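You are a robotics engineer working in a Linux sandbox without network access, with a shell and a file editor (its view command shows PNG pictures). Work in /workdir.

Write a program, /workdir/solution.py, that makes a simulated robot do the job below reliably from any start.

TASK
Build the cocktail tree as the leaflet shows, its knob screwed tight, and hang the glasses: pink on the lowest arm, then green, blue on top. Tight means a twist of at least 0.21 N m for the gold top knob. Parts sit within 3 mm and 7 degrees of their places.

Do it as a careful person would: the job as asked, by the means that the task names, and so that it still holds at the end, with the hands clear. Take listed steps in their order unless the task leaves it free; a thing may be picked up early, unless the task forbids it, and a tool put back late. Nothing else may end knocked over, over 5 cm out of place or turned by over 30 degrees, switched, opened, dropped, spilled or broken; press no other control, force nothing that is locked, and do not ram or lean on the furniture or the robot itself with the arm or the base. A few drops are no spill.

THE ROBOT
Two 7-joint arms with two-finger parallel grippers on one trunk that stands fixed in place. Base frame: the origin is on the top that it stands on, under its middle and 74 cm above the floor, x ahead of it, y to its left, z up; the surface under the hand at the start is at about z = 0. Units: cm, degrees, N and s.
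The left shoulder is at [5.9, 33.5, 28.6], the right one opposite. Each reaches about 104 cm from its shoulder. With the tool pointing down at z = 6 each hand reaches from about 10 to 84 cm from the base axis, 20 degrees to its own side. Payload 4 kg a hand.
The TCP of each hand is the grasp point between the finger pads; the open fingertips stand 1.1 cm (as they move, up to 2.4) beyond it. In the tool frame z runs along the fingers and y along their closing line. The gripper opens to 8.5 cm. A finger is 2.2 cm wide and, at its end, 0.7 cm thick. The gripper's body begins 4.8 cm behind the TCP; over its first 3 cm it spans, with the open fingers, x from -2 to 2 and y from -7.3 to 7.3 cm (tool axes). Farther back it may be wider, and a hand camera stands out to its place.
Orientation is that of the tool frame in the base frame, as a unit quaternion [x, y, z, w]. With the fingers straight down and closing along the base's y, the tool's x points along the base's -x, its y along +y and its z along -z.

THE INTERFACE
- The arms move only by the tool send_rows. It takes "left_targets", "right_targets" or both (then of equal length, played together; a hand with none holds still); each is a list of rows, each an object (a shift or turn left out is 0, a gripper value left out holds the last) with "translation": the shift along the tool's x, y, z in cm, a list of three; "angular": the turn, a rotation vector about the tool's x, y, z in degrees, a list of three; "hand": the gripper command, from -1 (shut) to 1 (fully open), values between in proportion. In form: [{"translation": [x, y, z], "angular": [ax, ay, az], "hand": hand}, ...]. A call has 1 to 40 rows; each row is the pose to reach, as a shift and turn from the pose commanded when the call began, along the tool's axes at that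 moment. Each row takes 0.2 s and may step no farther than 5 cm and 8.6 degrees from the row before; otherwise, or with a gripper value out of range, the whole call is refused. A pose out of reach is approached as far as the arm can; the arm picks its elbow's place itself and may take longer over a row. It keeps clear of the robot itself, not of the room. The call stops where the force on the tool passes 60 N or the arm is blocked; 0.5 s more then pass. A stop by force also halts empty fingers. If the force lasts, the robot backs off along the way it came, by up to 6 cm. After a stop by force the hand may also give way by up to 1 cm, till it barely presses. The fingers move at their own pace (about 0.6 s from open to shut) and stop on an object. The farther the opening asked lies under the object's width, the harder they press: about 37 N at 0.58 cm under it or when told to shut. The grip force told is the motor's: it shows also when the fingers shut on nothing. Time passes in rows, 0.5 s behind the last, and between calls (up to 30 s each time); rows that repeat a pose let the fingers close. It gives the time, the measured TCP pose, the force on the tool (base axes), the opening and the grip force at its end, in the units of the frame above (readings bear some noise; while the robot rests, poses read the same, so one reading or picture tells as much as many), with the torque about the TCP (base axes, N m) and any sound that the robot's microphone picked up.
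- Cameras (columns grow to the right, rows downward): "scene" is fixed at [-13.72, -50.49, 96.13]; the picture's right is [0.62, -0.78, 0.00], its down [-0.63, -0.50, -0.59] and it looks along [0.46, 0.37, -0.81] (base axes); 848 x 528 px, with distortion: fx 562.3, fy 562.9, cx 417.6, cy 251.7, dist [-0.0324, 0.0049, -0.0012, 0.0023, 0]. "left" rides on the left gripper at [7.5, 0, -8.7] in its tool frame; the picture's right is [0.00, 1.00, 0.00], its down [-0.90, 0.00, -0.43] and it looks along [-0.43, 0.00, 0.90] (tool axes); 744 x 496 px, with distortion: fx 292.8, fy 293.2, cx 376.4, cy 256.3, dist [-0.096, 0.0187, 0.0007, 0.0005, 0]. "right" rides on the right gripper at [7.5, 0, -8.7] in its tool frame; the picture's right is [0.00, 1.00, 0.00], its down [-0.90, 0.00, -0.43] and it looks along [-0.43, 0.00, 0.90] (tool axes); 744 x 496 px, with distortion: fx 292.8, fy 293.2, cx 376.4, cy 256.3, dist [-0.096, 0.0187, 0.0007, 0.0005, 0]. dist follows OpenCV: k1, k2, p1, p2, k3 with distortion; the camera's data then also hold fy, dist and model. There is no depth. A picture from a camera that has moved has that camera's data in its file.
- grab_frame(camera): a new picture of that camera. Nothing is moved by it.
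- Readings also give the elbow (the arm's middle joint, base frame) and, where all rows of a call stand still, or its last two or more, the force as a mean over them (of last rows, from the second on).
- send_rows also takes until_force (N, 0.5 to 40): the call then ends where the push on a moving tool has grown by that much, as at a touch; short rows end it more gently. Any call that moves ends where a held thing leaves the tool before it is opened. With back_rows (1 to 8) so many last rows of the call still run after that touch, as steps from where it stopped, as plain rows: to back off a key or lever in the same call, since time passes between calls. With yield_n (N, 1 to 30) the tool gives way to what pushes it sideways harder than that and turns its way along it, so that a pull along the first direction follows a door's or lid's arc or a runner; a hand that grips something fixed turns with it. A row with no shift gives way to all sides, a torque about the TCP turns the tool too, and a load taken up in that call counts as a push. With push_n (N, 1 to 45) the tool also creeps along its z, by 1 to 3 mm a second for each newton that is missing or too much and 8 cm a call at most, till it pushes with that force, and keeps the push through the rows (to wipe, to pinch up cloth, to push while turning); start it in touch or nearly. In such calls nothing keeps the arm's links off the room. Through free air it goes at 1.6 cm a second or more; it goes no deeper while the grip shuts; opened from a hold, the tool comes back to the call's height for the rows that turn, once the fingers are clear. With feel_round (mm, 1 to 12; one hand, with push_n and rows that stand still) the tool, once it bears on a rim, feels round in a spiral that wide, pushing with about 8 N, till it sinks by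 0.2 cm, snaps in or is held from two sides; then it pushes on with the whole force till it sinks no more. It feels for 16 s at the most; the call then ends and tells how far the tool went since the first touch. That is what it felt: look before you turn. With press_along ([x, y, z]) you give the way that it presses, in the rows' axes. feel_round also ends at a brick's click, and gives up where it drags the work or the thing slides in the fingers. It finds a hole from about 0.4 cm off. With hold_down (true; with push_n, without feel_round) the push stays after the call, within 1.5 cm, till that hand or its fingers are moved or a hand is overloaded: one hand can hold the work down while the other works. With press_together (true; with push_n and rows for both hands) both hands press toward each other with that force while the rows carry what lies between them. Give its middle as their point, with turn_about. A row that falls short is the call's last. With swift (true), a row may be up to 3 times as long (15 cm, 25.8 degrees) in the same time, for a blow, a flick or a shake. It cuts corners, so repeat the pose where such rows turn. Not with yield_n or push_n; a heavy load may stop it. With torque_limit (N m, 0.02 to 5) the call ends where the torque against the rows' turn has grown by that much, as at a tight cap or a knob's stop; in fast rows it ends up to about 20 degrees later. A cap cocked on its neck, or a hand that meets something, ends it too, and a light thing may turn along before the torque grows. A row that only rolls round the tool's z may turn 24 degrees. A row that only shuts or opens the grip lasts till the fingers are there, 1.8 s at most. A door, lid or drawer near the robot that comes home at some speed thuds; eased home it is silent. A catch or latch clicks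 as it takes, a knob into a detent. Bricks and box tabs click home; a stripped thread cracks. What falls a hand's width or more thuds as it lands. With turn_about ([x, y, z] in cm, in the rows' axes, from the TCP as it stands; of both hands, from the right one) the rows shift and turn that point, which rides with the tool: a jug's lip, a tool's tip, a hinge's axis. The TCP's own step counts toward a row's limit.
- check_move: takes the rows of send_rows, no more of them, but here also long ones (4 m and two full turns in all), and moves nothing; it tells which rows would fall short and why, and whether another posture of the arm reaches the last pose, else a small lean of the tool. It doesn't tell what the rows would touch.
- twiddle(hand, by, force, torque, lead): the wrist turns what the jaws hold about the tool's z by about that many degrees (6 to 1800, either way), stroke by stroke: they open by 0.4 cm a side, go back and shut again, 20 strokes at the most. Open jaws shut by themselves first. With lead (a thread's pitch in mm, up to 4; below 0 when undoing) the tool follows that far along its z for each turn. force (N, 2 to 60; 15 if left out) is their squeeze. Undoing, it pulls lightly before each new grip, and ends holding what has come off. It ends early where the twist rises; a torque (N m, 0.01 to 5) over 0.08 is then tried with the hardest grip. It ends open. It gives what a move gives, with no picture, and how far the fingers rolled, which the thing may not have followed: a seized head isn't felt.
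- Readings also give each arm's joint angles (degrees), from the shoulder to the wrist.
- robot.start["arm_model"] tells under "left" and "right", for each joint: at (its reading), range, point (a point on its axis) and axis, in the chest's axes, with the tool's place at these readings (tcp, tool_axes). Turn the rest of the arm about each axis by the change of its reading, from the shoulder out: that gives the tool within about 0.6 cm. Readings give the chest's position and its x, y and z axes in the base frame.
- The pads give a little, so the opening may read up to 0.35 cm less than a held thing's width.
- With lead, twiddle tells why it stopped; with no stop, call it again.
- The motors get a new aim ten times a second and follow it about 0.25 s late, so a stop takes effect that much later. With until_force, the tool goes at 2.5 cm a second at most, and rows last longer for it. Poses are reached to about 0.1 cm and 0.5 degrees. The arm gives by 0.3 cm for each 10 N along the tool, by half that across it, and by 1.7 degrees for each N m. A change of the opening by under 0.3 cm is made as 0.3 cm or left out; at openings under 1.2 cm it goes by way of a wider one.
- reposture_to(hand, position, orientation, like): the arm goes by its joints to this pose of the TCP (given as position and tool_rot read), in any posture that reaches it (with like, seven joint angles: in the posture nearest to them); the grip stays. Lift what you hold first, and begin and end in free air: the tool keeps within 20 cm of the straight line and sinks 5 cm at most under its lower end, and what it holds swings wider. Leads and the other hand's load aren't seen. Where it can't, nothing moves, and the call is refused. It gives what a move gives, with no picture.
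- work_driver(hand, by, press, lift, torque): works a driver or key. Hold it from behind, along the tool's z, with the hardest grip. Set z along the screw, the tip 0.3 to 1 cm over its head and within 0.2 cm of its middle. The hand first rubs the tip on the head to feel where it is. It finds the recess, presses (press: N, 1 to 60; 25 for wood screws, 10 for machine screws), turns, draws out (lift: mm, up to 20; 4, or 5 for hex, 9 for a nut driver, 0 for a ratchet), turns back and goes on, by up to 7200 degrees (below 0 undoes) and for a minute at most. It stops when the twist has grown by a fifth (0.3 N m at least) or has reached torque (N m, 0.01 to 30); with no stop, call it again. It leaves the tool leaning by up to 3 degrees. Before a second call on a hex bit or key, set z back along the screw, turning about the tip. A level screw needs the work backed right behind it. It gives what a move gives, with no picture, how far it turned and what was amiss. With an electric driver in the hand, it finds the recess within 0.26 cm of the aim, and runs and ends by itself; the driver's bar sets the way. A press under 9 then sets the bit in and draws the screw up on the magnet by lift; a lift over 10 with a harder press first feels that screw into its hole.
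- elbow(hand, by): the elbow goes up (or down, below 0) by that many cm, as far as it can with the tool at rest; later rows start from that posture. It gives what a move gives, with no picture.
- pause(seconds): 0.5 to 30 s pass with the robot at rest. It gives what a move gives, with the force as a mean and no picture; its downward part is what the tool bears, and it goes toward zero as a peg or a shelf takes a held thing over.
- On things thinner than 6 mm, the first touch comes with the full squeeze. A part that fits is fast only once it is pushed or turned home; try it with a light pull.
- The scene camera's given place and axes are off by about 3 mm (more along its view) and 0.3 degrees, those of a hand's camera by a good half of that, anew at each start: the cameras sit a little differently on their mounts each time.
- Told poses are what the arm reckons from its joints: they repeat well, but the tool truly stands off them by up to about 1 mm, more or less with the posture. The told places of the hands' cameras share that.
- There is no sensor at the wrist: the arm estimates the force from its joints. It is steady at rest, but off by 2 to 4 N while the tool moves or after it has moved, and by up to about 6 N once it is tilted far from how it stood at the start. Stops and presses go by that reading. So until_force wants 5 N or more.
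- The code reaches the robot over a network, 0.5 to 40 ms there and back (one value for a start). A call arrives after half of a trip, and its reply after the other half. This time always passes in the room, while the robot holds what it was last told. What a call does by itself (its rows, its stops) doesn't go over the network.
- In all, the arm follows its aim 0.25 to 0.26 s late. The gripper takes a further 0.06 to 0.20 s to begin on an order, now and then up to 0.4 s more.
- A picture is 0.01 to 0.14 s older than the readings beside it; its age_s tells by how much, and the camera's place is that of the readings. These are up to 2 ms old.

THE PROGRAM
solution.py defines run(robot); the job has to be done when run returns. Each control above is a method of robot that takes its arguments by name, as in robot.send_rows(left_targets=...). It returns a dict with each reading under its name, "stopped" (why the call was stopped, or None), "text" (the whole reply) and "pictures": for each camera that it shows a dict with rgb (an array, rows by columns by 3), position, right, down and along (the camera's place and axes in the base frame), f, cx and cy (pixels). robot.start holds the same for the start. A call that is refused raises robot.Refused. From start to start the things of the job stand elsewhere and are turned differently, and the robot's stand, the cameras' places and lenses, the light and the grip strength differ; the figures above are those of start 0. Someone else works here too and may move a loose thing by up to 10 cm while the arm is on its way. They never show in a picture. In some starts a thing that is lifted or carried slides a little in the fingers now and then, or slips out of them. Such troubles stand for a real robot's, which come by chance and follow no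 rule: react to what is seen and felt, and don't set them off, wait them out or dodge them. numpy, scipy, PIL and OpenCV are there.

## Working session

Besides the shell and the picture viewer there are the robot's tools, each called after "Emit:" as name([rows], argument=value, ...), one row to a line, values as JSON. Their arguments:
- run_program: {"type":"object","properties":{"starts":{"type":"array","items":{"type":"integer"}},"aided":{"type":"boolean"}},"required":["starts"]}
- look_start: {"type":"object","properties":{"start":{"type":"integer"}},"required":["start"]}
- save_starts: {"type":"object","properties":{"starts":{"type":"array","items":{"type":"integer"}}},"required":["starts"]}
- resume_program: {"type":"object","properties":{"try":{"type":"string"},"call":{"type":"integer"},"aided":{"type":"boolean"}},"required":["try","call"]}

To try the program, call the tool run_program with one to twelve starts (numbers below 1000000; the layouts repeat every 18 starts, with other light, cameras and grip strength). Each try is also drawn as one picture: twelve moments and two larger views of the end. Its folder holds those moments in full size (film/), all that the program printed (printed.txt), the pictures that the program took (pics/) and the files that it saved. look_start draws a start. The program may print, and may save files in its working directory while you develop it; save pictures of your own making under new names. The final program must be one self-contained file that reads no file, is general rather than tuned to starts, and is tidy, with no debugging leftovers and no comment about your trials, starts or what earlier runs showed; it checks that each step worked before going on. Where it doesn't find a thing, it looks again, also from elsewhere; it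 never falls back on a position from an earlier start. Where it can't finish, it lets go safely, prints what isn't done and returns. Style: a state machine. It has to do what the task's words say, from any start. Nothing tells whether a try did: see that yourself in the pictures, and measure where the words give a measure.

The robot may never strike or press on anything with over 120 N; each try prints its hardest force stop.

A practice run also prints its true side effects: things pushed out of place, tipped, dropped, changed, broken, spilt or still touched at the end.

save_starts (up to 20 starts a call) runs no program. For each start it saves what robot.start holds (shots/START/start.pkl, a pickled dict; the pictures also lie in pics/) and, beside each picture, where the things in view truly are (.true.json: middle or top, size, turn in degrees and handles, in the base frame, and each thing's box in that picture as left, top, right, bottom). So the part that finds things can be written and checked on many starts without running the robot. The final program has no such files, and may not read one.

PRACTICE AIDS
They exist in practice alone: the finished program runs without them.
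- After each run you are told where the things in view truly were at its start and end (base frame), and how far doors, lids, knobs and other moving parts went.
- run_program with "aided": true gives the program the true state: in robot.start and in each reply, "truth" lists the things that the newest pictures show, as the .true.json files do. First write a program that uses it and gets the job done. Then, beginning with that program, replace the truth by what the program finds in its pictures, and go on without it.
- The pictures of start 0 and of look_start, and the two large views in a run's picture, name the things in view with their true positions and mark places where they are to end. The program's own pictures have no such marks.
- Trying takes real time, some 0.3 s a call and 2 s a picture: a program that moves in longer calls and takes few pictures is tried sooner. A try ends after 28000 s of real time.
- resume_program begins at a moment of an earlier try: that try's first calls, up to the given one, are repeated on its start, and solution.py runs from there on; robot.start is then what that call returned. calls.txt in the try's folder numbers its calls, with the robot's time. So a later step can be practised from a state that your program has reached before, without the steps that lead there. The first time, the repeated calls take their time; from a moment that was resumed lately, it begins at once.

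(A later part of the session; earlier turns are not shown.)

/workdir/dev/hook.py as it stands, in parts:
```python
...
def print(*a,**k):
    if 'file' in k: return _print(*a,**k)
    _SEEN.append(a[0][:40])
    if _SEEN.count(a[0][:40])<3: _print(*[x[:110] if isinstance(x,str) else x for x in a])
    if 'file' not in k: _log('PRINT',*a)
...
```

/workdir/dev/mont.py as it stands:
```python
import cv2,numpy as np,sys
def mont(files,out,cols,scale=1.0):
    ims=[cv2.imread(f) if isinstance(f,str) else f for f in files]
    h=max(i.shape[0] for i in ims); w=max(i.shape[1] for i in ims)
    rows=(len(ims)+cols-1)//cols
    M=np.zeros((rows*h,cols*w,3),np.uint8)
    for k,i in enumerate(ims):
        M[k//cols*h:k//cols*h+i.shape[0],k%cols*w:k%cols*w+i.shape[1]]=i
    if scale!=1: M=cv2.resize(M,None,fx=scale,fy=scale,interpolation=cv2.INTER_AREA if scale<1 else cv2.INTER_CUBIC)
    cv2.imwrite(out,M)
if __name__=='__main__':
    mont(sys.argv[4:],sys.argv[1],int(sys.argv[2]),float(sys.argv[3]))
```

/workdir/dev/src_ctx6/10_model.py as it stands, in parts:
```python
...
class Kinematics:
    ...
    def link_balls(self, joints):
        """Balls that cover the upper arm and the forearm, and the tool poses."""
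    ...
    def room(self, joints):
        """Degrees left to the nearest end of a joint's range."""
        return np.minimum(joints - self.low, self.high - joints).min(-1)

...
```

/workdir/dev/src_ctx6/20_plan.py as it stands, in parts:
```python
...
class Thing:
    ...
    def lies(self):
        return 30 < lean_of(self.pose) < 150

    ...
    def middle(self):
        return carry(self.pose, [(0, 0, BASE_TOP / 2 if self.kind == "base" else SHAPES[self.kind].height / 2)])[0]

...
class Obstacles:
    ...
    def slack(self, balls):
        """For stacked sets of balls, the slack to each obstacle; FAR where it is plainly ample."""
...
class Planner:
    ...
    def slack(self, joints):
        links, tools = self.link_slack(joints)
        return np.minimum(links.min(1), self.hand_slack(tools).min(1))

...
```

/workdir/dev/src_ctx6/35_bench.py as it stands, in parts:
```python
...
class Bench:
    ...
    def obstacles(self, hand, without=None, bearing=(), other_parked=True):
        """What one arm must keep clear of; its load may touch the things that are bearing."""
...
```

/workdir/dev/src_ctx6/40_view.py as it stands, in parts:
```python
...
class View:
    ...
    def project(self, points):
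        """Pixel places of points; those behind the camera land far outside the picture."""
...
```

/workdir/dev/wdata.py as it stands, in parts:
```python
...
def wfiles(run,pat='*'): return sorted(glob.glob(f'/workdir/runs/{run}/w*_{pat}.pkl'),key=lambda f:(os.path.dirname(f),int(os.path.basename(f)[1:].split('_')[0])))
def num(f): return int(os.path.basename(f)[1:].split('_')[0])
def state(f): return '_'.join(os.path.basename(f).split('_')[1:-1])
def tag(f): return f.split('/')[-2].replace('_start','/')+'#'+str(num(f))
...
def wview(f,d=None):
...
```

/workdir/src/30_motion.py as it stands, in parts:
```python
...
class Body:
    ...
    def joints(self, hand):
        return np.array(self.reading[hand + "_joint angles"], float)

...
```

```bash
cd /workdir && cat > dev/y4.py <<'E'
from wdata import *
from mont import mont
ims=[]
for run,kind in (('030_start3','knob'),('030_start5','knob'),('030_start12','pink'),('030_start2','pink')):
    fs=wfiles(run)
    for f in ([f for f in fs if state(f) in('recover','search','search_tree')  and not f.endswith('scene.pkl')][-1],[f for f in fs if f.endswith('scene.pkl')][-1]):
        v,s,d=wview(f); im=v.rgb[...,::-1].copy()
        for t in s.bench.loose:
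            if t.lies(): cv2.circle(im,tuple(v.project(t.middle()).astype(int).clip(-999,999).tolist()),28,(0,255,255),1)
        ims.append(cv2.resize(im,(636,420)))
    r=s.bench.room; print(tag(f),r.back,r.side,[p[:2,3] for p in r.leaflets],r.clutter)
mont(ims[::2]+ims[1::2],'/tmp/m.png',4,0.75)
E
cd dev && python3 y4.py
```

```text
030/3#430 68.5 55.5 [array([48. , 18.5]), array([ 49.5, -83.5])] [(np.float64(20.0), np.float64(-88.0), np.float64(20.0), np.float64(-88.0), 3.0, 0, 9.0, 0.5), (np.float64(20.0), np.float64(-84.0), np.float64(20.0), np.float64(-84.0), 3.0, 0, 9.0, 0.5), (np.float64(24.0), np.float64(-88.0), np.float64(24.0), np.float64(-88.0), 3.0, 0, 9.0, 0.5), (np.float64(24.0), np.float64(-84.0), np.float64(24.0), np.float64(-84.0), 3.0, 0, 9.0, 0.5), (np.float64(28.0), np.float64(-84.0), np.float64(28.0), np.float64(-84.0), 3.0, 0, 9.0, 0.5), (np.float64(32.0), np.float64(-92.0), np.float64(32.0), np.float64(-92.0), 3.0, 0, 9.0, 0.5), (np.float64(32.0), np.float64(-88.0), np.float64(32.0), np.float64(-88.0), 3.0, 0, 9.0, 0.5), (np.float64(32.0), np.float64(-84.0), np.float64(32.0), np.float64(-84.0), 3.0, 0, 9.0, 0.5), (np.float64(32.0), np.float64(-80.0), np.float64(32.0), np.float64(-80.0), 3.0, 0, 9.0, 0.5), (np.float64(32.0), np.float64(-76.0), np.float64(32.0), np.float64(-76.0), 3.0, 0, 9.0, 0.5), (np.float64(36.0), np.float64(-88.0), np.float64(36.0), np.float64(-88.0), 3.0, 0, 9.0, 0.5), (np.float64(36.0), np.float64(-84.0), np.float64(36.0), np.float64(-84.0), 3.0, 0, 9.0, 0.5), (np.float64(36.0), np.float64(-80.0), np.float64(36.0), np.float64(-80.0), 3.0, 0, 9.0, 0.5), (np.float64(40.0), np.float64(-84.0), np.float64(40.0), np.float64(-84.0), 3.0, 0, 9.0, 0.5), (np.float64(40.0), np.float64(-80.0), np.float64(40.0), np.float64(-80.0), 3.0,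 0, 9.0, 0.5), (np.float64(40.0), np.float64(-76.0), np.float64(40.0), np.float64(-76.0), 3.0, 0, 9.0, 0.5), (np.float64(44.0), np.float64(-88.0), np.float64(44.0), np.float64(-88.0), 3.0, 0, 9.0, 0.5), (np.float64(44.0), np.float64(-84.0), np.float64(44.0), np.float64(-84.0), 3.0, 0, 9.0, 0.5), (np.float64(44.0), np.float64(-80.0), np.float64(44.0), np.float64(-80.0), 3.0, 0, 9.0, 0.5), (np.float64(44.0), np.float64(-76.0), np.float64(44.0), np.float64(-76.0), 3.0, 0, 9.0, 0.5)]
030/5#416 69.0 96.0 [array([ 49., -43.]), array([48., 62.])] [(np.float64(20.0), np.float64(-48.0), np.float64(20.0), np.float64(-48.0), 3.0, 0, 9.0, 0.5), (np.float64(20.0), np.float64(-44.0), np.float64(20.0), np.float64(-44.0), 3.0, 0, 9.0, 0.5), (np.float64(24.0), np.float64(-48.0), np.float64(24.0), np.float64(-48.0), 3.0, 0, 9.0, 0.5), (np.float64(24.0), np.float64(-44.0), np.float64(24.0), np.float64(-44.0), 3.0, 0, 9.0, 0.5), (np.float64(28.0), np.float64(-48.0), np.float64(28.0), np.float64(-48.0), 3.0, 0, 9.0, 0.5), (np.float64(28.0), np.float64(-44.0), np.float64(28.0), np.float64(-44.0), 3.0, 0, 9.0, 0.5), (np.float64(32.0), np.float64(-48.0), np.float64(32.0), np.float64(-48.0), 3.0, 0, 9.0, 0.5), (np.float64(32.0), np.float64(-44.0), np.float64(32.0), np.float64(-44.0), 3.0, 0, 9.0, 0.5), (np.float64(32.0), np.float64(-40.0), np.float64(32.0), np.float64(-40.0), 3.0, 0, 9.0, 0.5), (np.float64(32.0), np.float64(-36.0), np.float64(32.0), np.float64(-36.0), 3.0, 0, 9.0, 0.5), (np.float64(36.0), np.float64(-48.0), np.float64(36.0), np.float64(-48.0), 3.0, 0, 9.0, 0.5), (np.float64(36.0), np.float64(-44.0), np.float64(36.0), np.float64(-44.0), 3.0, 0, 9.0, 0.5), (np.float64(36.0), np.float64(-40.0), np.float64(36.0), np.float64(-40.0), 3.0, 0, 9.0, 0.5), (np.float64(40.0), np.float64(-44.0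), np.float64(40.0), np.float64(-44.0), 3.0, 0, 9.0, 0.5), (np.float64(40.0), np.float64(-36.0), np.float64(40.0), np.float64(-36.0), 3.0, 0, 9.0, 0.5), (np.float64(44.0), np.float64(-44.0), np.float64(44.0), np.float64(-44.0), 3.0, 0, 9.0, 0.5), (np.float64(44.0), np.float64(-40.0), np.float64(44.0), np.float64(-40.0), 3.0, 0, 9.0, 0.5), (np.float64(44.0), np.float64(-36.0), np.float64(44.0), np.float64(-36.0), 3.0, 0, 9.0, 0.5)]
030/12#776 68.5 86.0 [array([ 49. , -53.5]), array([47.5, 52. ])] [(np.float64(20.0), np.float64(-60.0), np.float64(20.0), np.float64(-60.0), 3.0, 0, 9.0, 0.5), (np.float64(20.0), np.float64(-56.0), np.float64(20.0), np.float64(-56.0), 3.0, 0, 9.0, 0.5), (np.float64(20.0), np.float64(-52.0), np.float64(20.0), np.float64(-52.0), 3.0, 0, 9.0, 0.5), (np.float64(24.0), np.float64(-60.0), np.float64(24.0), np.float64(-60.0), 3.0, 0, 9.0, 0.5), (np.float64(24.0), np.float64(-56.0), np.float64(24.0), np.float64(-56.0), 3.0, 0, 9.0, 0.5), (np.float64(24.0), np.float64(-52.0), np.float64(24.0), np.float64(-52.0), 3.0, 0, 9.0, 0.5), (np.float64(28.0), np.float64(-56.0), np.float64(28.0), np.float64(-56.0), 3.0, 0, 9.0, 0.5), (np.float64(32.0), np.float64(-60.0), np.float64(32.0), np.float64(-60.0), 3.0, 0, 9.0, 0.5), (np.float64(32.0), np.float64(-56.0), np.float64(32.0), np.float64(-56.0), 3.0, 0, 9.0, 0.5), (np.float64(32.0), np.float64(-52.0), np.float64(32.0), np.float64(-52.0), 3.0, 0, 9.0, 0.5), (np.float64(32.0), np.float64(-48.0), np.float64(32.0), np.float64(-48.0), 3.0, 0, 9.0, 0.5), (np.float64(36.0), np.float64(-60.0), np.float64(36.0), np.float64(-60.0), 3.0, 0, 9.0, 0.5), (np.float64(36.0), np.float64(-56.0), np.float64(36.0), np.float64(-56.0), 3.0, 0, 9.0, 0.5), (np.float64(36.0), np.float64(-52.0), np.float64(36.0), np.float64(-52.0), 3.0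, 0, 9.0, 0.5), (np.float64(40.0), np.float64(-56.0), np.float64(40.0), np.float64(-56.0), 3.0, 0, 9.0, 0.5), (np.float64(40.0), np.float64(-52.0), np.float64(40.0), np.float64(-52.0), 3.0, 0, 9.0, 0.5), (np.float64(40.0), np.float64(-48.0), np.float64(40.0), np.float64(-48.0), 3.0, 0, 9.0, 0.5), (np.float64(44.0), np.float64(-56.0), np.float64(44.0), np.float64(-56.0), 3.0, 0, 9.0, 0.5), (np.float64(44.0), np.float64(-48.0), np.float64(44.0), np.float64(-48.0), 3.0, 0, 9.0, 0.5)]
030/2#533 68.5 86.0 [array([49. , 54.5]), array([ 49. , -53.5])] [(np.float64(20.0), np.float64(-60.0), np.float64(20.0), np.float64(-60.0), 3.0, 0, 9.0, 0.5), (np.float64(20.0), np.float64(-56.0), np.float64(20.0), np.float64(-56.0), 3.0, 0, 9.0, 0.5), (np.float64(20.0), np.float64(-52.0), np.float64(20.0), np.float64(-52.0), 3.0, 0, 9.0, 0.5), (np.float64(24.0), np.float64(-60.0), np.float64(24.0), np.float64(-60.0), 3.0, 0, 9.0, 0.5), (np.float64(24.0), np.float64(-56.0), np.float64(24.0), np.float64(-56.0), 3.0, 0, 9.0, 0.5), (np.float64(24.0), np.float64(-52.0), np.float64(24.0), np.float64(-52.0), 3.0, 0, 9.0, 0.5), (np.float64(28.0), np.float64(-56.0), np.float64(28.0), np.float64(-56.0), 3.0, 0, 9.0, 0.5), (np.float64(32.0), np.float64(-60.0), np.float64(32.0), np.float64(-60.0), 3.0, 0, 9.0, 0.5), (np.float64(32.0), np.float64(-56.0), np.float64(32.0), np.float64(-56.0), 3.0, 0, 9.0, 0.5), (np.float64(32.0), np.float64(-52.0), np.float64(32.0), np.float64(-52.0), 3.0, 0, 9.0, 0.5), (np.float64(32.0), np.float64(-48.0), np.float64(32.0), np.float64(-48.0), 3.0, 0, 9.0, 0.5), (np.float64(36.0), np.float64(-60.0), np.float64(36.0), np.float64(-60.0), 3.0, 0, 9.0, 0.5), (np.float64(36.0), np.float64(-56.0), np.float64(36.0), np.float64(-56.0), 3.0, 0, 9.0, 0.5), (np.float64(36.0), np.float64(-52.0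), np.float64(36.0), np.float64(-52.0), 3.0, 0, 9.0, 0.5), (np.float64(40.0), np.float64(-56.0), np.float64(40.0), np.float64(-56.0), 3.0, 0, 9.0, 0.5), (np.float64(40.0), np.float64(-52.0), np.float64(40.0), np.float64(-52.0), 3.0, 0, 9.0, 0.5), (np.float64(40.0), np.float64(-48.0), np.float64(40.0), np.float64(-48.0), 3.0, 0, 9.0, 0.5), (np.float64(44.0), np.float64(-56.0), np.float64(44.0), np.float64(-56.0), 3.0, 0, 9.0, 0.5), (np.float64(44.0), np.float64(-48.0), np.float64(44.0), np.float64(-48.0), 3.0, 0, 9.0, 0.5)]
```

View /tmp/m.png

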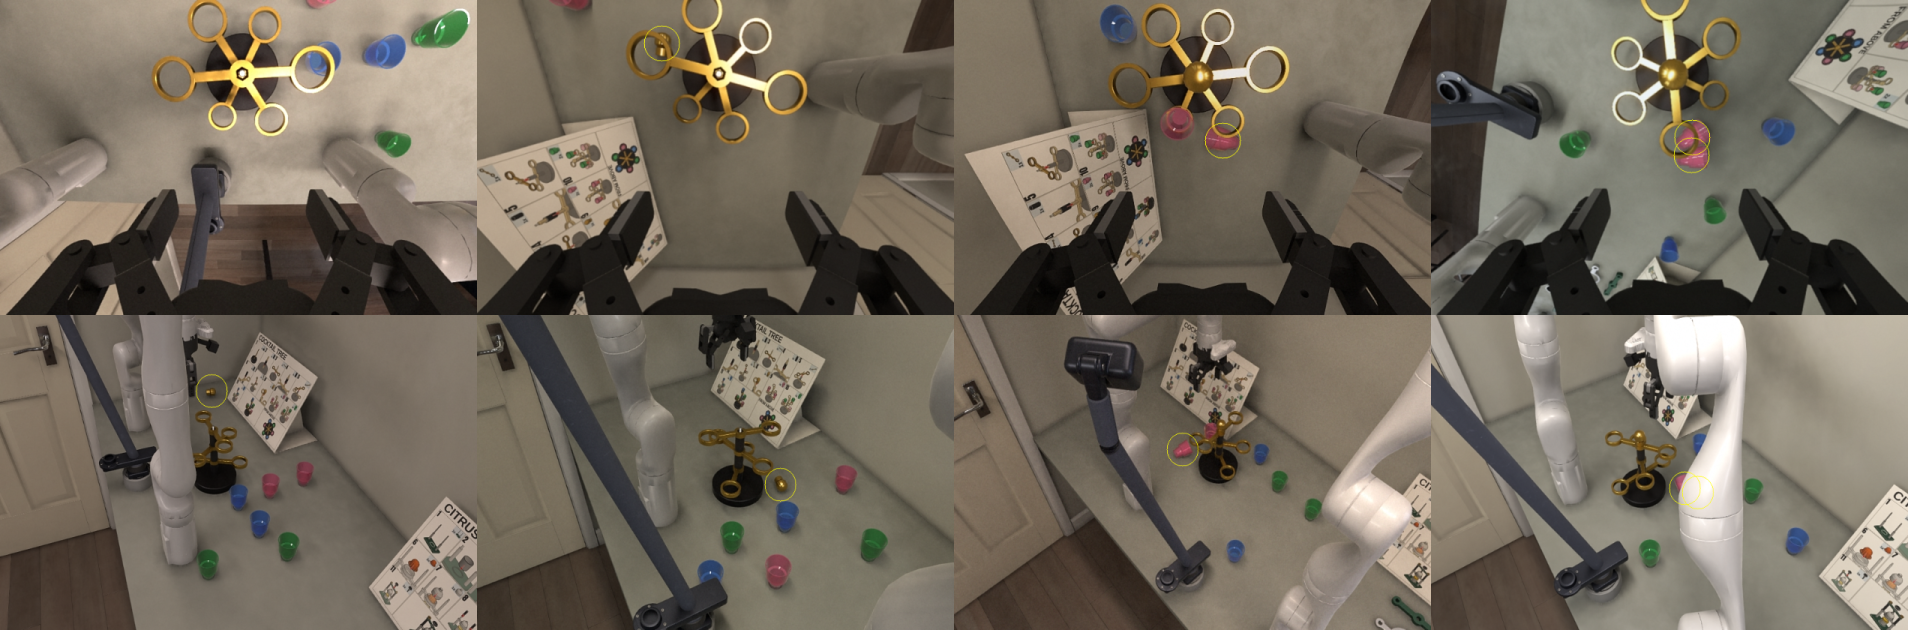

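```bash
cd /workdir && cat > dev/y5.py <<'E'
from wdata import *
from mont import mont
fs=[f for f in wfiles('030_start15') if 399<num(f)<412]
ims=[]
for f in fs:
    v,s,d=wview(f); b=s.bench; body=b.body
    links,tools=body.kinematics['right'].link_balls(body.joints('right'))
    ob=b.obstacles('right',other_parked=False); sl=np.array([ob.slack(links[:,k:k+1])[0] for k in range(2,11)])
    print(tag(f),d['cam'],body.joints('right'),d['reading']['right_elbow'],'slack',sl.min(1).round(1),sl.argmin(1))
    ims.append(v.rgb[...,::-1])
print(links[0].round(1)); print(b.room.back,b.room.side,[p[:2,3] for p in b.room.leaflets])
mont(ims,'/tmp/m.png',2,0.8)
E
cd dev && python3 y5.py; grep -E "#405|#42[7-9]" ../runs/030_start15/log.txt | cut -c1-420
```

```text
030/15#401 right [26.3 35.3  1.  90.3 -5.2 54.4 67.9] [28.0, -22.71, 62.89] slack [7.  7.  7.  7.  7.  7.  7.  5.9 7. ] [5 5 5 5 5 5 5 1 5]
030/15#404 right [25.5 51.2  0.7 75.8 -5.4 67.5 67.2] [35.81, -19.38, 55.01] slack [ 7.   7.   7.   7.   7.   7.   3.1 -1.6  0.9] [5 5 5 5 5 5 1 1 1]
030/15#409 right [23.9 48.8 -0.9 66.9 -5.6 83.3 66.7] [35.1, -20.7, 56.31] slack [ 7.   7.   7.   7.   7.   6.4  1.4 -3.8 -0.9] [5 5 5 5 5 1 1 1 1]
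030/15#410 scene [23.9 48.8 -0.9 66.9 -5.6 83.3 66.7] [35.1, -20.7, 56.31] slack [ 7.   7.   7.   7.   7.   6.4  1.4 -3.8 -0.9] [5 5 5 5 5 1 1 1 1]
[[ 14.9 -29.6  36.9   6.5]
 [ 19.8 -27.5  41.6   6.3]
 [ 25.  -25.1  46.6   6. ]
 [ 29.9 -23.   51.3   6.5]
 [ 35.1 -20.7  56.3   7. ]
 [ 40.7 -17.9  53.3   6.3]
 [ 46.3 -15.2  50.3   5.4]
 [ 51.4 -12.7  47.6   5. ]
 [ 56.  -10.4  45.1   5.4]
 [ 60.6  -8.2  42.7   6. ]
 [ 58.7  -8.4  37.5   5. ]]
64.0 61.0 [array([ 44.5, -78.5]), array([43.5, 26. ])]
 573.1  #405 send_rows right [50.1  -9.33  4.96] left [-0.53  0.09  2.32] F [-0.3, 1.3, 0.3] gap 5.44 ['the right forearm leant on something, up to 57 N', 'hardest press of base, trunk or arm so far: 57 N', 'stops so far: 1', 'stopped in row 2 (right hand): the arm was blocked (forearm on something outside)']
 592.9   #427 relocate True knob [ 50.12 -12.18   1.67] moved 0.04 [1. 1.] [1. 1.] err [-0.08  0.07  0.08] yaw -180.0 tilt 90
 594.9  #428 send_rows right [50.13 -9.44  2.69] left [ 0.03 -0.01 -0.07] F [0.0, -1.3, 2.5] gap 5.44 ['hardest press of base, trunk or arm so far: 57 N', 'stops so far: 1']
 595.6  #429 send_rows right [50.1  -9.43  2.82] left [ 0.02 -0.   -0.  ] F [-0.4, -0.5, 1.9] gap 5.44 ['hardest press of base, trunk or arm so far: 57 N', 'stops so far: 1']
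```

```bash
cd /workdir && wc -l src/* dev/*.py dev/build.sh && cat dev/build.sh && cat src/10_model.py src/15_looks.py
```

```text
   284 src/10_model.py
   116 src/15_looks.py
   268 src/20_plan.py
   127 src/30_motion.py
   230 src/35_bench.py
   171 src/40_view.py
    37 src/45_eyes.py
   325 src/50_find.py
   410 src/60_job.py
    72 dev/base0.py
    16 dev/data.py
    13 dev/dbg1.py
    39 dev/diag.py
   125 dev/e1.py
    18 dev/e2.py
    54 dev/e3.py
    49 dev/e4.py
    39 dev/e5.py
     6 dev/ed.py
    73 dev/exp1.py
    62 dev/hook.py
    13 dev/ins.py
    18 dev/k0.py
    27 dev/lib.py
    27 dev/lib_old.py
    12 dev/mont.py
    39 dev/plantest.py
    23 dev/rect.py
     8 dev/run2.py
    41 dev/run3.py
     9 dev/show.py
  1823 dev/solution_ctx4.py
  1936 dev/solution_ctx7a.py
    24 dev/stressA.py
    18 dev/stressB.py
    17 dev/stressC.py
    27 dev/t1.py
    18 dev/t10.py
     9 dev/t11.py
    18 dev/t12.py
     9 dev/t13.py
     9 dev/t14.py
    15 dev/t2.py
    17 dev/t3.py
    27 dev/t4.py
    24 dev/t5.py
    23 dev/t6.py
     6 dev/t7.py
    18 dev/t8.py
    23 dev/t9.py
    11 dev/truth.py
    15 dev/u1.py
    17 dev/u10.py
    15 dev/u11.py
    32 dev/u2.py
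    11 dev/u3.py
    36 dev/u4.py
    32 dev/u5.py
    16 dev/u6.py
    34 dev/u7.py
    24 dev/u8.py
    50 dev/u9.py
     9 dev/v1.py
    10 dev/v10.py
    34 dev/v11.py
    16 dev/v12.py
     9 dev/v13.py
    12 dev/v14.py
     9 dev/v2.py
    10 dev/v3.py
    11 dev/v4.py
     8 dev/v5.py
    22 dev/v6.py
    25 dev/v7.py
    18 dev/v8.py
    13 dev/v9.py
    39 dev/wdata.py
    30 dev/x1.py
    31 dev/x2.py
    19 dev/y1.py
    17 dev/y2.py
    28 dev/y3.py
    12 dev/y4.py
    12 dev/y5.py
     2 dev/build.sh
  7501 total
#!/bin/bash
cd /workdir; cat src/[1-6]*.py "$@" > solution.py; python3 -m pyflakes solution.py 2>/dev/null | head; python3 -c "import ast;ast.parse(open('solution.py').read())"; wc -l solution.py
"""Builds the cocktail tree: spacer, arm, spacer, arm, spacer, arm, knob, then the glasses.

Lengths are in cm and angles in degrees. A pose is a 4 x 4 matrix in the base frame. A part's own
frame has its origin in the middle of its underside, z up, and x along a tree arm.
"""
from contextlib import suppress
from dataclasses import dataclass, field

import cv2
import numpy as np
from scipy import ndimage
from scipy.spatial.transform import Rotation

# ---------------------------------------------------------------- the kit

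BASE_RADIUS, BASE_TOP = 7.47, 2.4
POST_RADIUS, POST_SHOULDER, STUD_FOOT, STUD_TOP, STUD_RADIUS = 0.808, 18.9, 19.5, 20.7, 0.4
SPACER_RADIUS, SPACER_HEIGHT = 1.23, 4.5
ARM_HEIGHT, BAR_HALF_WIDTH, HUB_RADIUS = 1.2, 0.58, 1.55
RING_DISTANCE, RING_RADIUS, RING_BORE = 8.5, 2.67, 2.2
KNOB_RADIUS, KNOB_HEIGHT, THREAD_LENGTH = 1.58, 4.3, 0.74
GLASS_RADIUS, GLASS_HEIGHT, GLASS_SHOULDER = 2.9, 6.6, 2.8
LEVEL_HEIGHT, LEVEL_TURN = SPACER_HEIGHT + ARM_HEIGHT, 60.0
LEAFLET_WIDTH, LEAFLET_DEPTH, LEAFLET_HEIGHT = 42.0, 19.3, 26.5
LEAFLET_SLOPE = 0.577   # of its face: back for each cm up
THREAD_PITCH, TIGHT_TORQUE = 1.25, 0.35     # mm, and N m with a margin over the 0.21 asked
COLOURS = ("pink", "green", "blue")
KIT = {"spacer": 3, "arm": 3, "knob": 1, "pink": 2, "green": 2, "blue": 2}
HANDS = ("left", "right")
FULL_OPENING = 8.52
HOVER = 2.5     # a held part is lowered by feel from so high over what it could meet
CAMERA_PLACE = np.array([7.5, 0.0, -8.7])   # in the tool frame
UP = np.array([0.0, 0.0, 1.0])


def name_of(kind):
    return kind + " glass" if kind in COLOURS else kind


@dataclass(frozen=True)
class Shape:
    """How a kind of part is held, and the room that it takes."""
    radius: float
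    height: float
    width: float        # between the pads
    opening: float      # of the fingers, before and after the hold
    pad_depth: float    # from the fingertips back to the grip point
    play: float         # how far over its seat the hand may stop: the part may have slid down in the fingers
    grips: list         # (x, z, tilt), best first: the grip point in the part's frame, and the tool's tilt
    balls: list         # (x, y, z, radius) that cover the part
    lying: tuple = ()   # when it lies on its side: the height of its middle, and the lean of its axis


def polygon(sides):
    """A regular outline of radius 1 with a side facing x."""
    angles = (np.arange(sides) + 0.5) * 2 * np.pi / sides
    return np.stack([np.cos(angles), np.sin(angles)], 1)


GLASS = Shape(GLASS_RADIUS, GLASS_HEIGHT, width=5.7, opening=8.0, pad_depth=1.4, play=2.4, lying=(2.55, 73),
              grips=[(0, 6.1, tilt) for tilt in (-30, -15, -45, 0, 20, 42, 65, 90, 125)],
              balls=[(0, 0, 1.5, 2.1), (0, 0, 3.8, 2.7)] + [(x, y, 5.7, 1.3) for x, y in 1.8 * polygon(8)])
SHAPES = {
    "spacer": Shape(SPACER_RADIUS, SPACER_HEIGHT, width=2.45, opening=4.6, pad_depth=1.2, play=3.0,
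                    grips=[(0, 2.8, tilt) for tilt in (-45, -55, -25, 0, 25, 45, 65, 90)], lying=(SPACER_RADIUS, 90),
                    balls=[(0, 0, 1.0, 1.45), (0, 0, 2.25, 1.3), (0, 0, 3.5, 1.45)]),
    "arm": Shape(RING_DISTANCE + RING_RADIUS, ARM_HEIGHT, width=1.2, opening=3.4, pad_depth=0.3, play=0.4,
                 grips=[(4, 0.75, tilt) for tilt in (-20, -32, -8, 10, 35)] + [(-4, 0.75, tilt) for tilt in (0, 20, 40)],
                 balls=[(x, 0, 0.6, 0.9) for x in np.arange(-6, 6.1, 1.5)]
                 + [(end * RING_DISTANCE + x, y, 0.6, 0.8) for end in (-1, 1) for x, y in 2.2 * polygon(10)]),
    "knob": Shape(KNOB_RADIUS, KNOB_HEIGHT, width=3.12, opening=5.4, pad_depth=1.2, play=3.0,
                  grips=[(0, 2.7, tilt) for tilt in (0, -20, 20, -42, 42, 65, 90, 125)], lying=(KNOB_RADIUS, 85),
                  balls=[(0, 0, 1.1, 1.5), (0, 0, 2.7, 1.8)]),
    **dict.fromkeys(COLOURS, GLASS),
}


# ---------------------------------------------------------------- poses

def unit(v):
    v = np.asarray(v, float)
    return v / np.maximum(np.linalg.norm(v, axis=-1, keepdims=True), 1e-9)


def make_pose(position=(0, 0, 0), turn=(0, 0, 0)):
    """A pose from a position and a rotation vector or matrix."""
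    pose = np.eye(4)
    turn = np.asarray(turn, float)
    pose[:3, :3] = turn if turn.ndim == 2 else Rotation.from_rotvec(turn, degrees=True).as_matrix()
    pose[:3, 3] = position
    return pose


def upright(position, yaw=0.0):
    return make_pose(position, (0, 0, yaw))


def shifted(pose, by):
    pose = np.array(pose)
    pose[..., :3, 3] += by
    return pose


def carry(pose, points):
    """Points given in a pose's frame, in the frame outside it; poses may be stacked."""
    return np.asarray(points, float) @ np.swapaxes(pose[..., :3, :3], -1, -2) + pose[..., None, :3, 3]


def apart(first, second):
    """How far two poses lie apart, in cm and in degrees."""
    return np.linalg.norm(first[:3, 3] - second[:3, 3]), np.linalg.norm(turn_of(np.linalg.inv(first) @ second))


def alike(poses, pose):
    """Whether poses, which may be stacked, are much the same as another."""
    change = np.linalg.inv(pose) @ poses
    return (np.linalg.norm(change[..., :3, 3], axis=-1) < 3) & (np.linalg.norm(turn_of(change), axis=-1) < 25)


def turn_of(pose):
    return Rotation.from_matrix(pose[..., :3, :3]).as_rotvec(degrees=True)


def yaw_of(pose):
    return np.degrees(np.arctan2(pose[1, 0], pose[0, 0]))


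def lean_of(pose):
    return np.degrees(np.arccos(np.clip(pose[2, 2], -1, 1)))


def points_down(tool):
    return tool[..., 2, 2] < -0.3


def heading(yaw):
    return np.array([np.cos(np.radians(yaw)), np.sin(np.radians(yaw)), 0.0])


def wrap(angle, period=360.0):
    return (angle + period / 2) % period - period / 2


def tool_pose(position, camera_side, tilt):
    """The tool pointing down, its camera toward the yaw camera_side, then tilted; below 0 the camera goes down."""
    down = upright(position, camera_side) @ make_pose(turn=(180, 0, 0))
    return down @ make_pose(turn=(0, tilt, 0))


# ---------------------------------------------------------------- the robot's build

def fingertip(opening):
    """How far the fingertips stand beyond the TCP: they swing forward as they shut."""
    return min(2.4, np.sqrt(5.715 ** 2 - (opening / 2 - 0.5) ** 2) - 3.2)


def hand_balls(opening):
    """Balls (x, y, z, radius) in the tool frame that cover the gripper, its camera and the wrist."""
    tip, half = fingertip(opening), opening / 2
    knuckle = np.array([half + 2.1, tip - 5.0])
    crank = np.array([6.2, -6.6 - 0.2 * opening])
    quarter = [(0.65, half + 0.4, tip - 0.45, 0.45)]
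    quarter += [(0.4, half + 0.75, tip - back, 0.75) for back in (1.4, 2.5, 3.6)]
    quarter += [(0.8, *(knuckle + share * (crank - knuckle)), 1.1) for share in (0, 0.5, 1)]
    quarter += [(0.8, half + 0.6, tip - 4.8, 1.0), (0.8, half / 2 + 1.2, tip / 2 - 6.2, 1.1)]
    balls = [(sx * x, sy * y, z, r) for x, y, z, r in quarter for sx in (-1, 1) for sy in (-1, 1)]
    balls += [(0, y, -6.7, 2.0) for y in (-1.2, 1.2)] + [(0, y, -8.6, 2.1) for y in (-2.4, 2.4)]
    balls += [(0, 0, z, 4.0) for z in (-11.7, -14.5, -17.5, -21)]
    balls += [(-4.2, y, z, 1.5) for y in (-0.8, 0.8) for z in (-8.9, -11)]
    balls += [(8.1, 0, -9.7, 2.1), (5.3, 0, -11, 1.2)] + [(5.6, y, -15, 2.5) for y in (-2.8, 0, 2.8)]
    return np.array(balls)


def place_balls(pose, balls):
    balls = np.asarray(balls, float)
    centres = carry(pose, balls[:, :3])
    return np.concatenate([centres, np.broadcast_to(balls[:, 3:], centres.shape[:-1] + (1,))], -1)


def joint_turns(axis, angles):
    """Stacked rotation matrices about one axis."""
    return Rotation.from_rotvec(np.outer(angles, axis), degrees=True).as_matrix()


class Kinematics:
    """One arm's joints, from the model that the robot tells."""
    # (from, to, share of the way, radius) between shoulder 0, elbow 1, wrist 2 and TCP 3
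    LINK_BALLS = np.array([(0, 1, 0.3, 6.5), (0, 1, 0.47, 6.3), (0, 1, 0.65, 6.0), (0, 1, 0.82, 6.5),
                           (0, 1, 1.0, 7.0), (1, 2, 0.22, 6.3), (1, 2, 0.44, 5.4), (1, 2, 0.64, 5.0),
                           (1, 2, 0.82, 5.4), (1, 2, 1.0, 6.0), (2, 3, 0.18, 5.0)])

    def __init__(self, start, hand):
        model = start["arm_model"][hand]
        back = make_pose(start["chest position"], np.array(start["chest axes"]).T)
        self.axes, self.points = [], []
        for axis, point, angle in zip(unit(model["axis"]), np.array(model["point"]), model["at"]):
            self.axes.append(back[:3, :3] @ axis)
            self.points.append(carry(back, [point])[0])
            back = back @ make_pose(point, -angle * axis) @ make_pose(-point)
        self.tool = back @ make_pose(model["tcp"], Rotation.from_matrix(np.array(model["tool_axes"]).T).as_matrix())
        self.low, self.high = np.array(model["range"]).T
        self.signs = np.sign([axis[1 if joint % 2 else 2] for joint, axis in enumerate(self.axes)])
        self.shoulder = np.array([*self.points[0][:2], self.points[1][2]])
        self.lengths = np.diff([self.points[1][2], self.points[3][2], self.points[5][2], self.tool[2, 3]])

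    def forward(self, joints):
        """Tool poses, joint points and joint axes for stacked joint angles."""
        joints = np.atleast_2d(joints)
        frame = np.tile(np.eye(4), (len(joints), 1, 1))
        points, axes = [], []
        for axis, point, angles in zip(self.axes, self.points, joints.T):
            points.append(frame[:, :3, :3] @ point + frame[:, :3, 3])
            axes.append(frame[:, :3, :3] @ axis)
            step = np.tile(np.eye(4), (len(joints), 1, 1))
            step[:, :3, :3] = joint_turns(axis, angles)
            step[:, :3, 3] = point - step[:, :3, :3] @ point
            frame = frame @ step
        return frame @ self.tool, np.stack(points, 1), np.stack(axes, 1)

    def link_balls(self, joints):
        """Balls that cover the upper arm and the forearm, and the tool poses."""
        tools, points, _ = self.forward(joints)
        corners = np.concatenate([points[:, [1, 3, 5]], tools[:, None, :3, 3]], 1)
        first, second = (corners[:, self.LINK_BALLS[:, k].astype(int)] for k in (0, 1))
        centres = first + self.LINK_BALLS[:, 2:3] * (second - first)
        radii = np.broadcast_to(self.LINK_BALLS[:, 3:], centres.shape[:-1] + (1,))
        return np.concatenate([centres, radii], -1), tools

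    def follow(self, joints, poses, rounds=3):
        """The joint angles that reach the poses by the least change, and whether they do."""
        joints = np.array(joints, float)
        for left in range(rounds, -1, -1):
            tools, points, axes = self.forward(joints)
            miss = np.hstack([(poses[:, :3, 3] - tools[:, :3, 3]) / 30,
                              np.radians(turn_of(poses[:, :3, :3] @ np.swapaxes(tools[:, :3, :3], 1, 2)))])
            if not left:
                return joints, np.linalg.norm(miss, axis=1) < 0.004
            rates = np.concatenate([np.cross(axes, tools[:, None, :3, 3] - points) / 30, axes], 2)
            square = np.swapaxes(rates, 1, 2) @ rates + 1e-4 * np.eye(6)
            joints += np.degrees(rates @ np.linalg.solve(square, miss[..., None]))[..., 0]

    def room(self, joints):
        """Degrees left to the nearest end of a joint's range."""
        return np.minimum(joints - self.low, self.high - joints).min(-1)

    def postures(self, poses, swivels=(0, -22, 22, -48, 48)):
        """Joint angles for tool poses: (index of the pose, elbow swivel from straight up, angles)."""
        upper, fore, hand = self.lengths
        index = np.repeat(np.arange(len(poses)), len(swivels))
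        swivel = np.tile(np.array(swivels, float), len(poses))
        span = poses[index, :3, 3] - hand * poses[index, :3, 2] - self.shoulder
        length = np.linalg.norm(span, axis=1)
        near = (length < upper + fore - 1.0) & (length > 24.5)
        if not near.any():
            return index[near], swivel[near], np.zeros((0, 7))
        index, swivel, span, length = index[near], swivel[near], span[near], length[near, None]
        along = span / length
        rise = unit(UP - along * along[:, 2:])
        foot = (upper ** 2 - fore ** 2 + length ** 2) / (2 * length)
        angle = np.radians(swivel)[:, None]
        elbow = foot * along + np.sqrt(upper ** 2 - foot ** 2) * (np.cos(angle) * rise + np.sin(angle) * np.cross(rise, along))

        def aim(frame, direction, side):
            x, y, z = np.einsum("nji,nj->in", frame, unit(direction))
            swing, bend = np.degrees([np.arctan2(side * y, side * x), side * np.arccos(np.clip(z, -1, 1))])
            return [swing, bend], frame @ joint_turns(UP, swing) @ joint_turns((0, 1, 0), bend)

        found = []
        for shoulder_side in (1, -1):
            first, frame = aim(np.tile(np.eye(3), (len(index), 1, 1)), elbow, shoulder_side)
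            second, frame = aim(frame, span - elbow, 1)
            for wrist_side in (1, -1):
                third, last = aim(frame, poses[index, :3, 2], wrist_side)
                roll = np.swapaxes(last, 1, 2) @ poses[index, :3, :3] @ self.tool[:3, :3].T
                found.append(np.stack(first + second + third + [np.degrees(np.arctan2(roll[:, 1, 0], roll[:, 0, 0]))], 1))
        joints = np.vstack(found) * self.signs
        index, swivel = np.tile(index, 4), np.tile(swivel, 4)
        keep = (self.room(joints) > 0) & (np.abs(joints[:, 2]) < 110) & (np.abs(joints[:, 4]) < 125)
        if not keep.any():
            return index[keep], swivel[keep], joints[keep]
        joints, reached = self.follow(joints[keep], poses[index[keep]])
        return index[keep][reached], swivel[keep][reached], joints[reached]


# ---------------------------------------------------------------- how things look

def solid(*profile):
    """Closes a profile of (radius, height) over the axis."""
    return [(0, profile[0][1]), *profile, (0, profile[-1][1])]


def tube(bore, radius, height):
    return [(bore, 0), (radius, 0), (radius, height), (bore, height)]


def sweep(colour, outline, profile, pose=np.eye(4)):
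    """A closed surface as a grid of corners: an outline, scaled along a profile of (scale, height)."""
    ends = np.array(profile + profile[:1], float)
    levels = np.vstack([np.linspace(first, second, int(np.linalg.norm(second - first) / 2.6) + 1, endpoint=False)
                        for first, second in zip(ends, ends[1:])])
    flat = levels[:, None, :1] * outline
    return colour, carry(pose, np.concatenate([flat, np.broadcast_to(levels[:, None, 1:], flat[..., :1].shape)], -1))


def glass_surfaces(colour):
    return [sweep(colour, polygon(32), solid((1.63, 0), (1.95, GLASS_SHOULDER - 0.1), (2.5, GLASS_SHOULDER),
                                             (GLASS_RADIUS, GLASS_HEIGHT)))]


def pad_surfaces(opening):
    """The two finger pads, in the tool frame."""
    bend = np.radians(np.linspace(0, 90, 5))
    corner = np.stack([0.5 + 0.6 * np.cos(bend), 0.6 * np.sin(bend) - 0.6], 1)
    outline = np.vstack([(1.1, -3.7), (1.1, -2.1), corner, corner[::-1] * (-1, 1), (-1.1, -2.1), (-1.1, -3.7)])
    return [sweep("black", outline + (0, 1.8), solid((1, 0), (1, 0.7)), make_pose((0, y, fingertip(opening) - 1.8), (90, 0, 0)))
            for y in (opening / 2 + 0.7, -opening / 2)]


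BAR_OUTLINE = polygon(4) * np.sqrt(2) * (ARM_HEIGHT / 2, BAR_HALF_WIDTH)
SURFACES = {
    "base": [sweep("black", polygon(64), solid((BASE_RADIUS, 0), (BASE_RADIUS, BASE_TOP - 0.08), (BASE_RADIUS - 0.08, BASE_TOP))),
             sweep("gold", polygon(6), solid((POST_RADIUS, BASE_TOP), (POST_RADIUS, POST_SHOULDER), (0.55, STUD_FOOT))),
             sweep("steel", polygon(16), solid((STUD_RADIUS, STUD_FOOT), (STUD_RADIUS, STUD_TOP)))],
    "spacer": [sweep("black", polygon(32), solid((SPACER_RADIUS, 0), (SPACER_RADIUS, SPACER_HEIGHT)))],
    "arm": [sweep("gold", polygon(24), solid((HUB_RADIUS, 0), (HUB_RADIUS, ARM_HEIGHT)))]
    + [sweep("gold", polygon(32), tube(RING_BORE, RING_RADIUS, ARM_HEIGHT), upright((end * RING_DISTANCE, 0, 0)))
       for end in (-1, 1)]
    + [sweep("gold", BAR_OUTLINE, solid((1, 1.3), (1, 6.1)), make_pose((0, 0, ARM_HEIGHT / 2), (0, 90 * end, 0)))
       for end in (-1, 1)],
    "knob": [sweep("gold", polygon(32), solid((1.2, 0), (1.2, 1.1), (1.08, 1.3), (KNOB_RADIUS, 2.0), (KNOB_RADIUS, 3.3),
                                              (1.3, 3.85), (0.7, 4.2), (0.1, KNOB_HEIGHT)))],
    **{colour: glass_surfaces(colour) for colour in COLOURS},
}
TINTS = ("black", "gold", *COLOURS)
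BLACK, GOLD, NO_TINT = 0, 1, -1
OUTLINE_STEP = 1.5      # pixels


def tinted(balls, tint=NO_TINT):
    balls = np.asarray(balls, float).reshape(-1, 4)
    return np.hstack([balls, np.full((len(balls), 1), tint)])


class Mesh:
    """The quads of some surfaces, and the edges between them."""

    def __init__(self, surfaces):
        quads, tints, edges, sides = [], [], [], []
        for colour, grid in surfaces:
            around = np.roll(grid, -1, 1)
            number = len(tints) + np.arange(grid[..., 0].size).reshape(grid.shape[:2])
            quads.append(np.stack([grid, around, np.roll(around, -1, 0), np.roll(grid, -1, 0)], 2).reshape(-1, 4, 3))
            edges += [quads[-1][:, [0, 1]], quads[-1][:, [3, 0]]]
            sides += [np.stack([number, np.roll(number, 1, axis)], -1).reshape(-1, 2) for axis in (0, 1)]
            tints += [TINTS.index(colour) if colour in TINTS else NO_TINT] * number.size
        self.quads, self.tints, self.edges, self.sides = np.vstack(quads), np.array(tints), np.vstack(edges), np.vstack(sides)
        self.middles = self.quads.mean(1)
        self.pivot = (self.middles.min(0) + self.middles.max(0)) / 2
        self.normals = np.cross(self.quads[:, 2] - self.quads[:, 0], self.quads[:, 3] - self.quads[:, 1])

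    def paint(self, view, pose):
        """A picture of the number of the nearest quad, -1 where there is none; and which quads face the camera."""
        rays = self.middles - carry(np.linalg.inv(pose), [view.origin])
        facing = (rays * self.normals).sum(1) < 0
        order = np.flatnonzero(facing)
        order = order[np.argsort(-np.linalg.norm(rays[order], axis=1))]
        pixels = view.project(carry(pose, self.quads[order]))
        sane = (np.abs(pixels) < 2000).all((1, 2))
        numbers = np.full(view.rgb.shape[:2], -1, np.int32)
        for number, corners in zip(order[sane].tolist(), np.round(pixels[sane] * 16).astype(np.int32)):
            cv2.fillConvexPoly(numbers, corners, number, shift=4)
        return numbers, facing

    def outline(self, view, pose):
        """Points (own frame) along the visible outline, with their outward normals in the picture and their tints."""
        numbers, facing = self.paint(view, pose)
        front = facing[self.sides]
        rim = front[:, 0] != front[:, 1]
        edges = np.where(front[rim, :1, None], self.edges[rim], self.edges[rim, ::-1])
        ends = view.project(carry(pose, edges))
        run = ends[:, 1] - ends[:, 0]
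        lengths = np.where(view.shows(ends).any(1), np.minimum(np.linalg.norm(run, axis=1), 200), 0)
        reached = np.concatenate([[0], np.cumsum(lengths)])
        marks = np.arange(0.5, reached[-1], OUTLINE_STEP)
        which = np.searchsorted(reached, marks) - 1
        share = ((marks - reached[which]) / lengths[which])[:, None]
        points = edges[which, 0] + share * (edges[which, 1] - edges[which, 0])
        normals, tints = unit(run[which] @ [[0, 1], [-1, 0]]), self.tints[self.sides[rim][which, 0]]

        beside = view.project(carry(pose, points)) + 1.7 * normals
        behind = numbers[view.index(beside)]
        eye = carry(np.linalg.inv(pose), [view.origin])
        farther = np.linalg.norm(self.middles[behind] - eye, axis=1) > np.linalg.norm(points - eye, axis=1) + 1
        seen = view.shows(beside) & (tints != NO_TINT) & ((behind < 0) | (farther & (self.tints[behind] != tints)))
        return points[seen], normals[seen], tints[seen]


MESHES = {kind: Mesh(surfaces) for kind, surfaces in SURFACES.items()}
```

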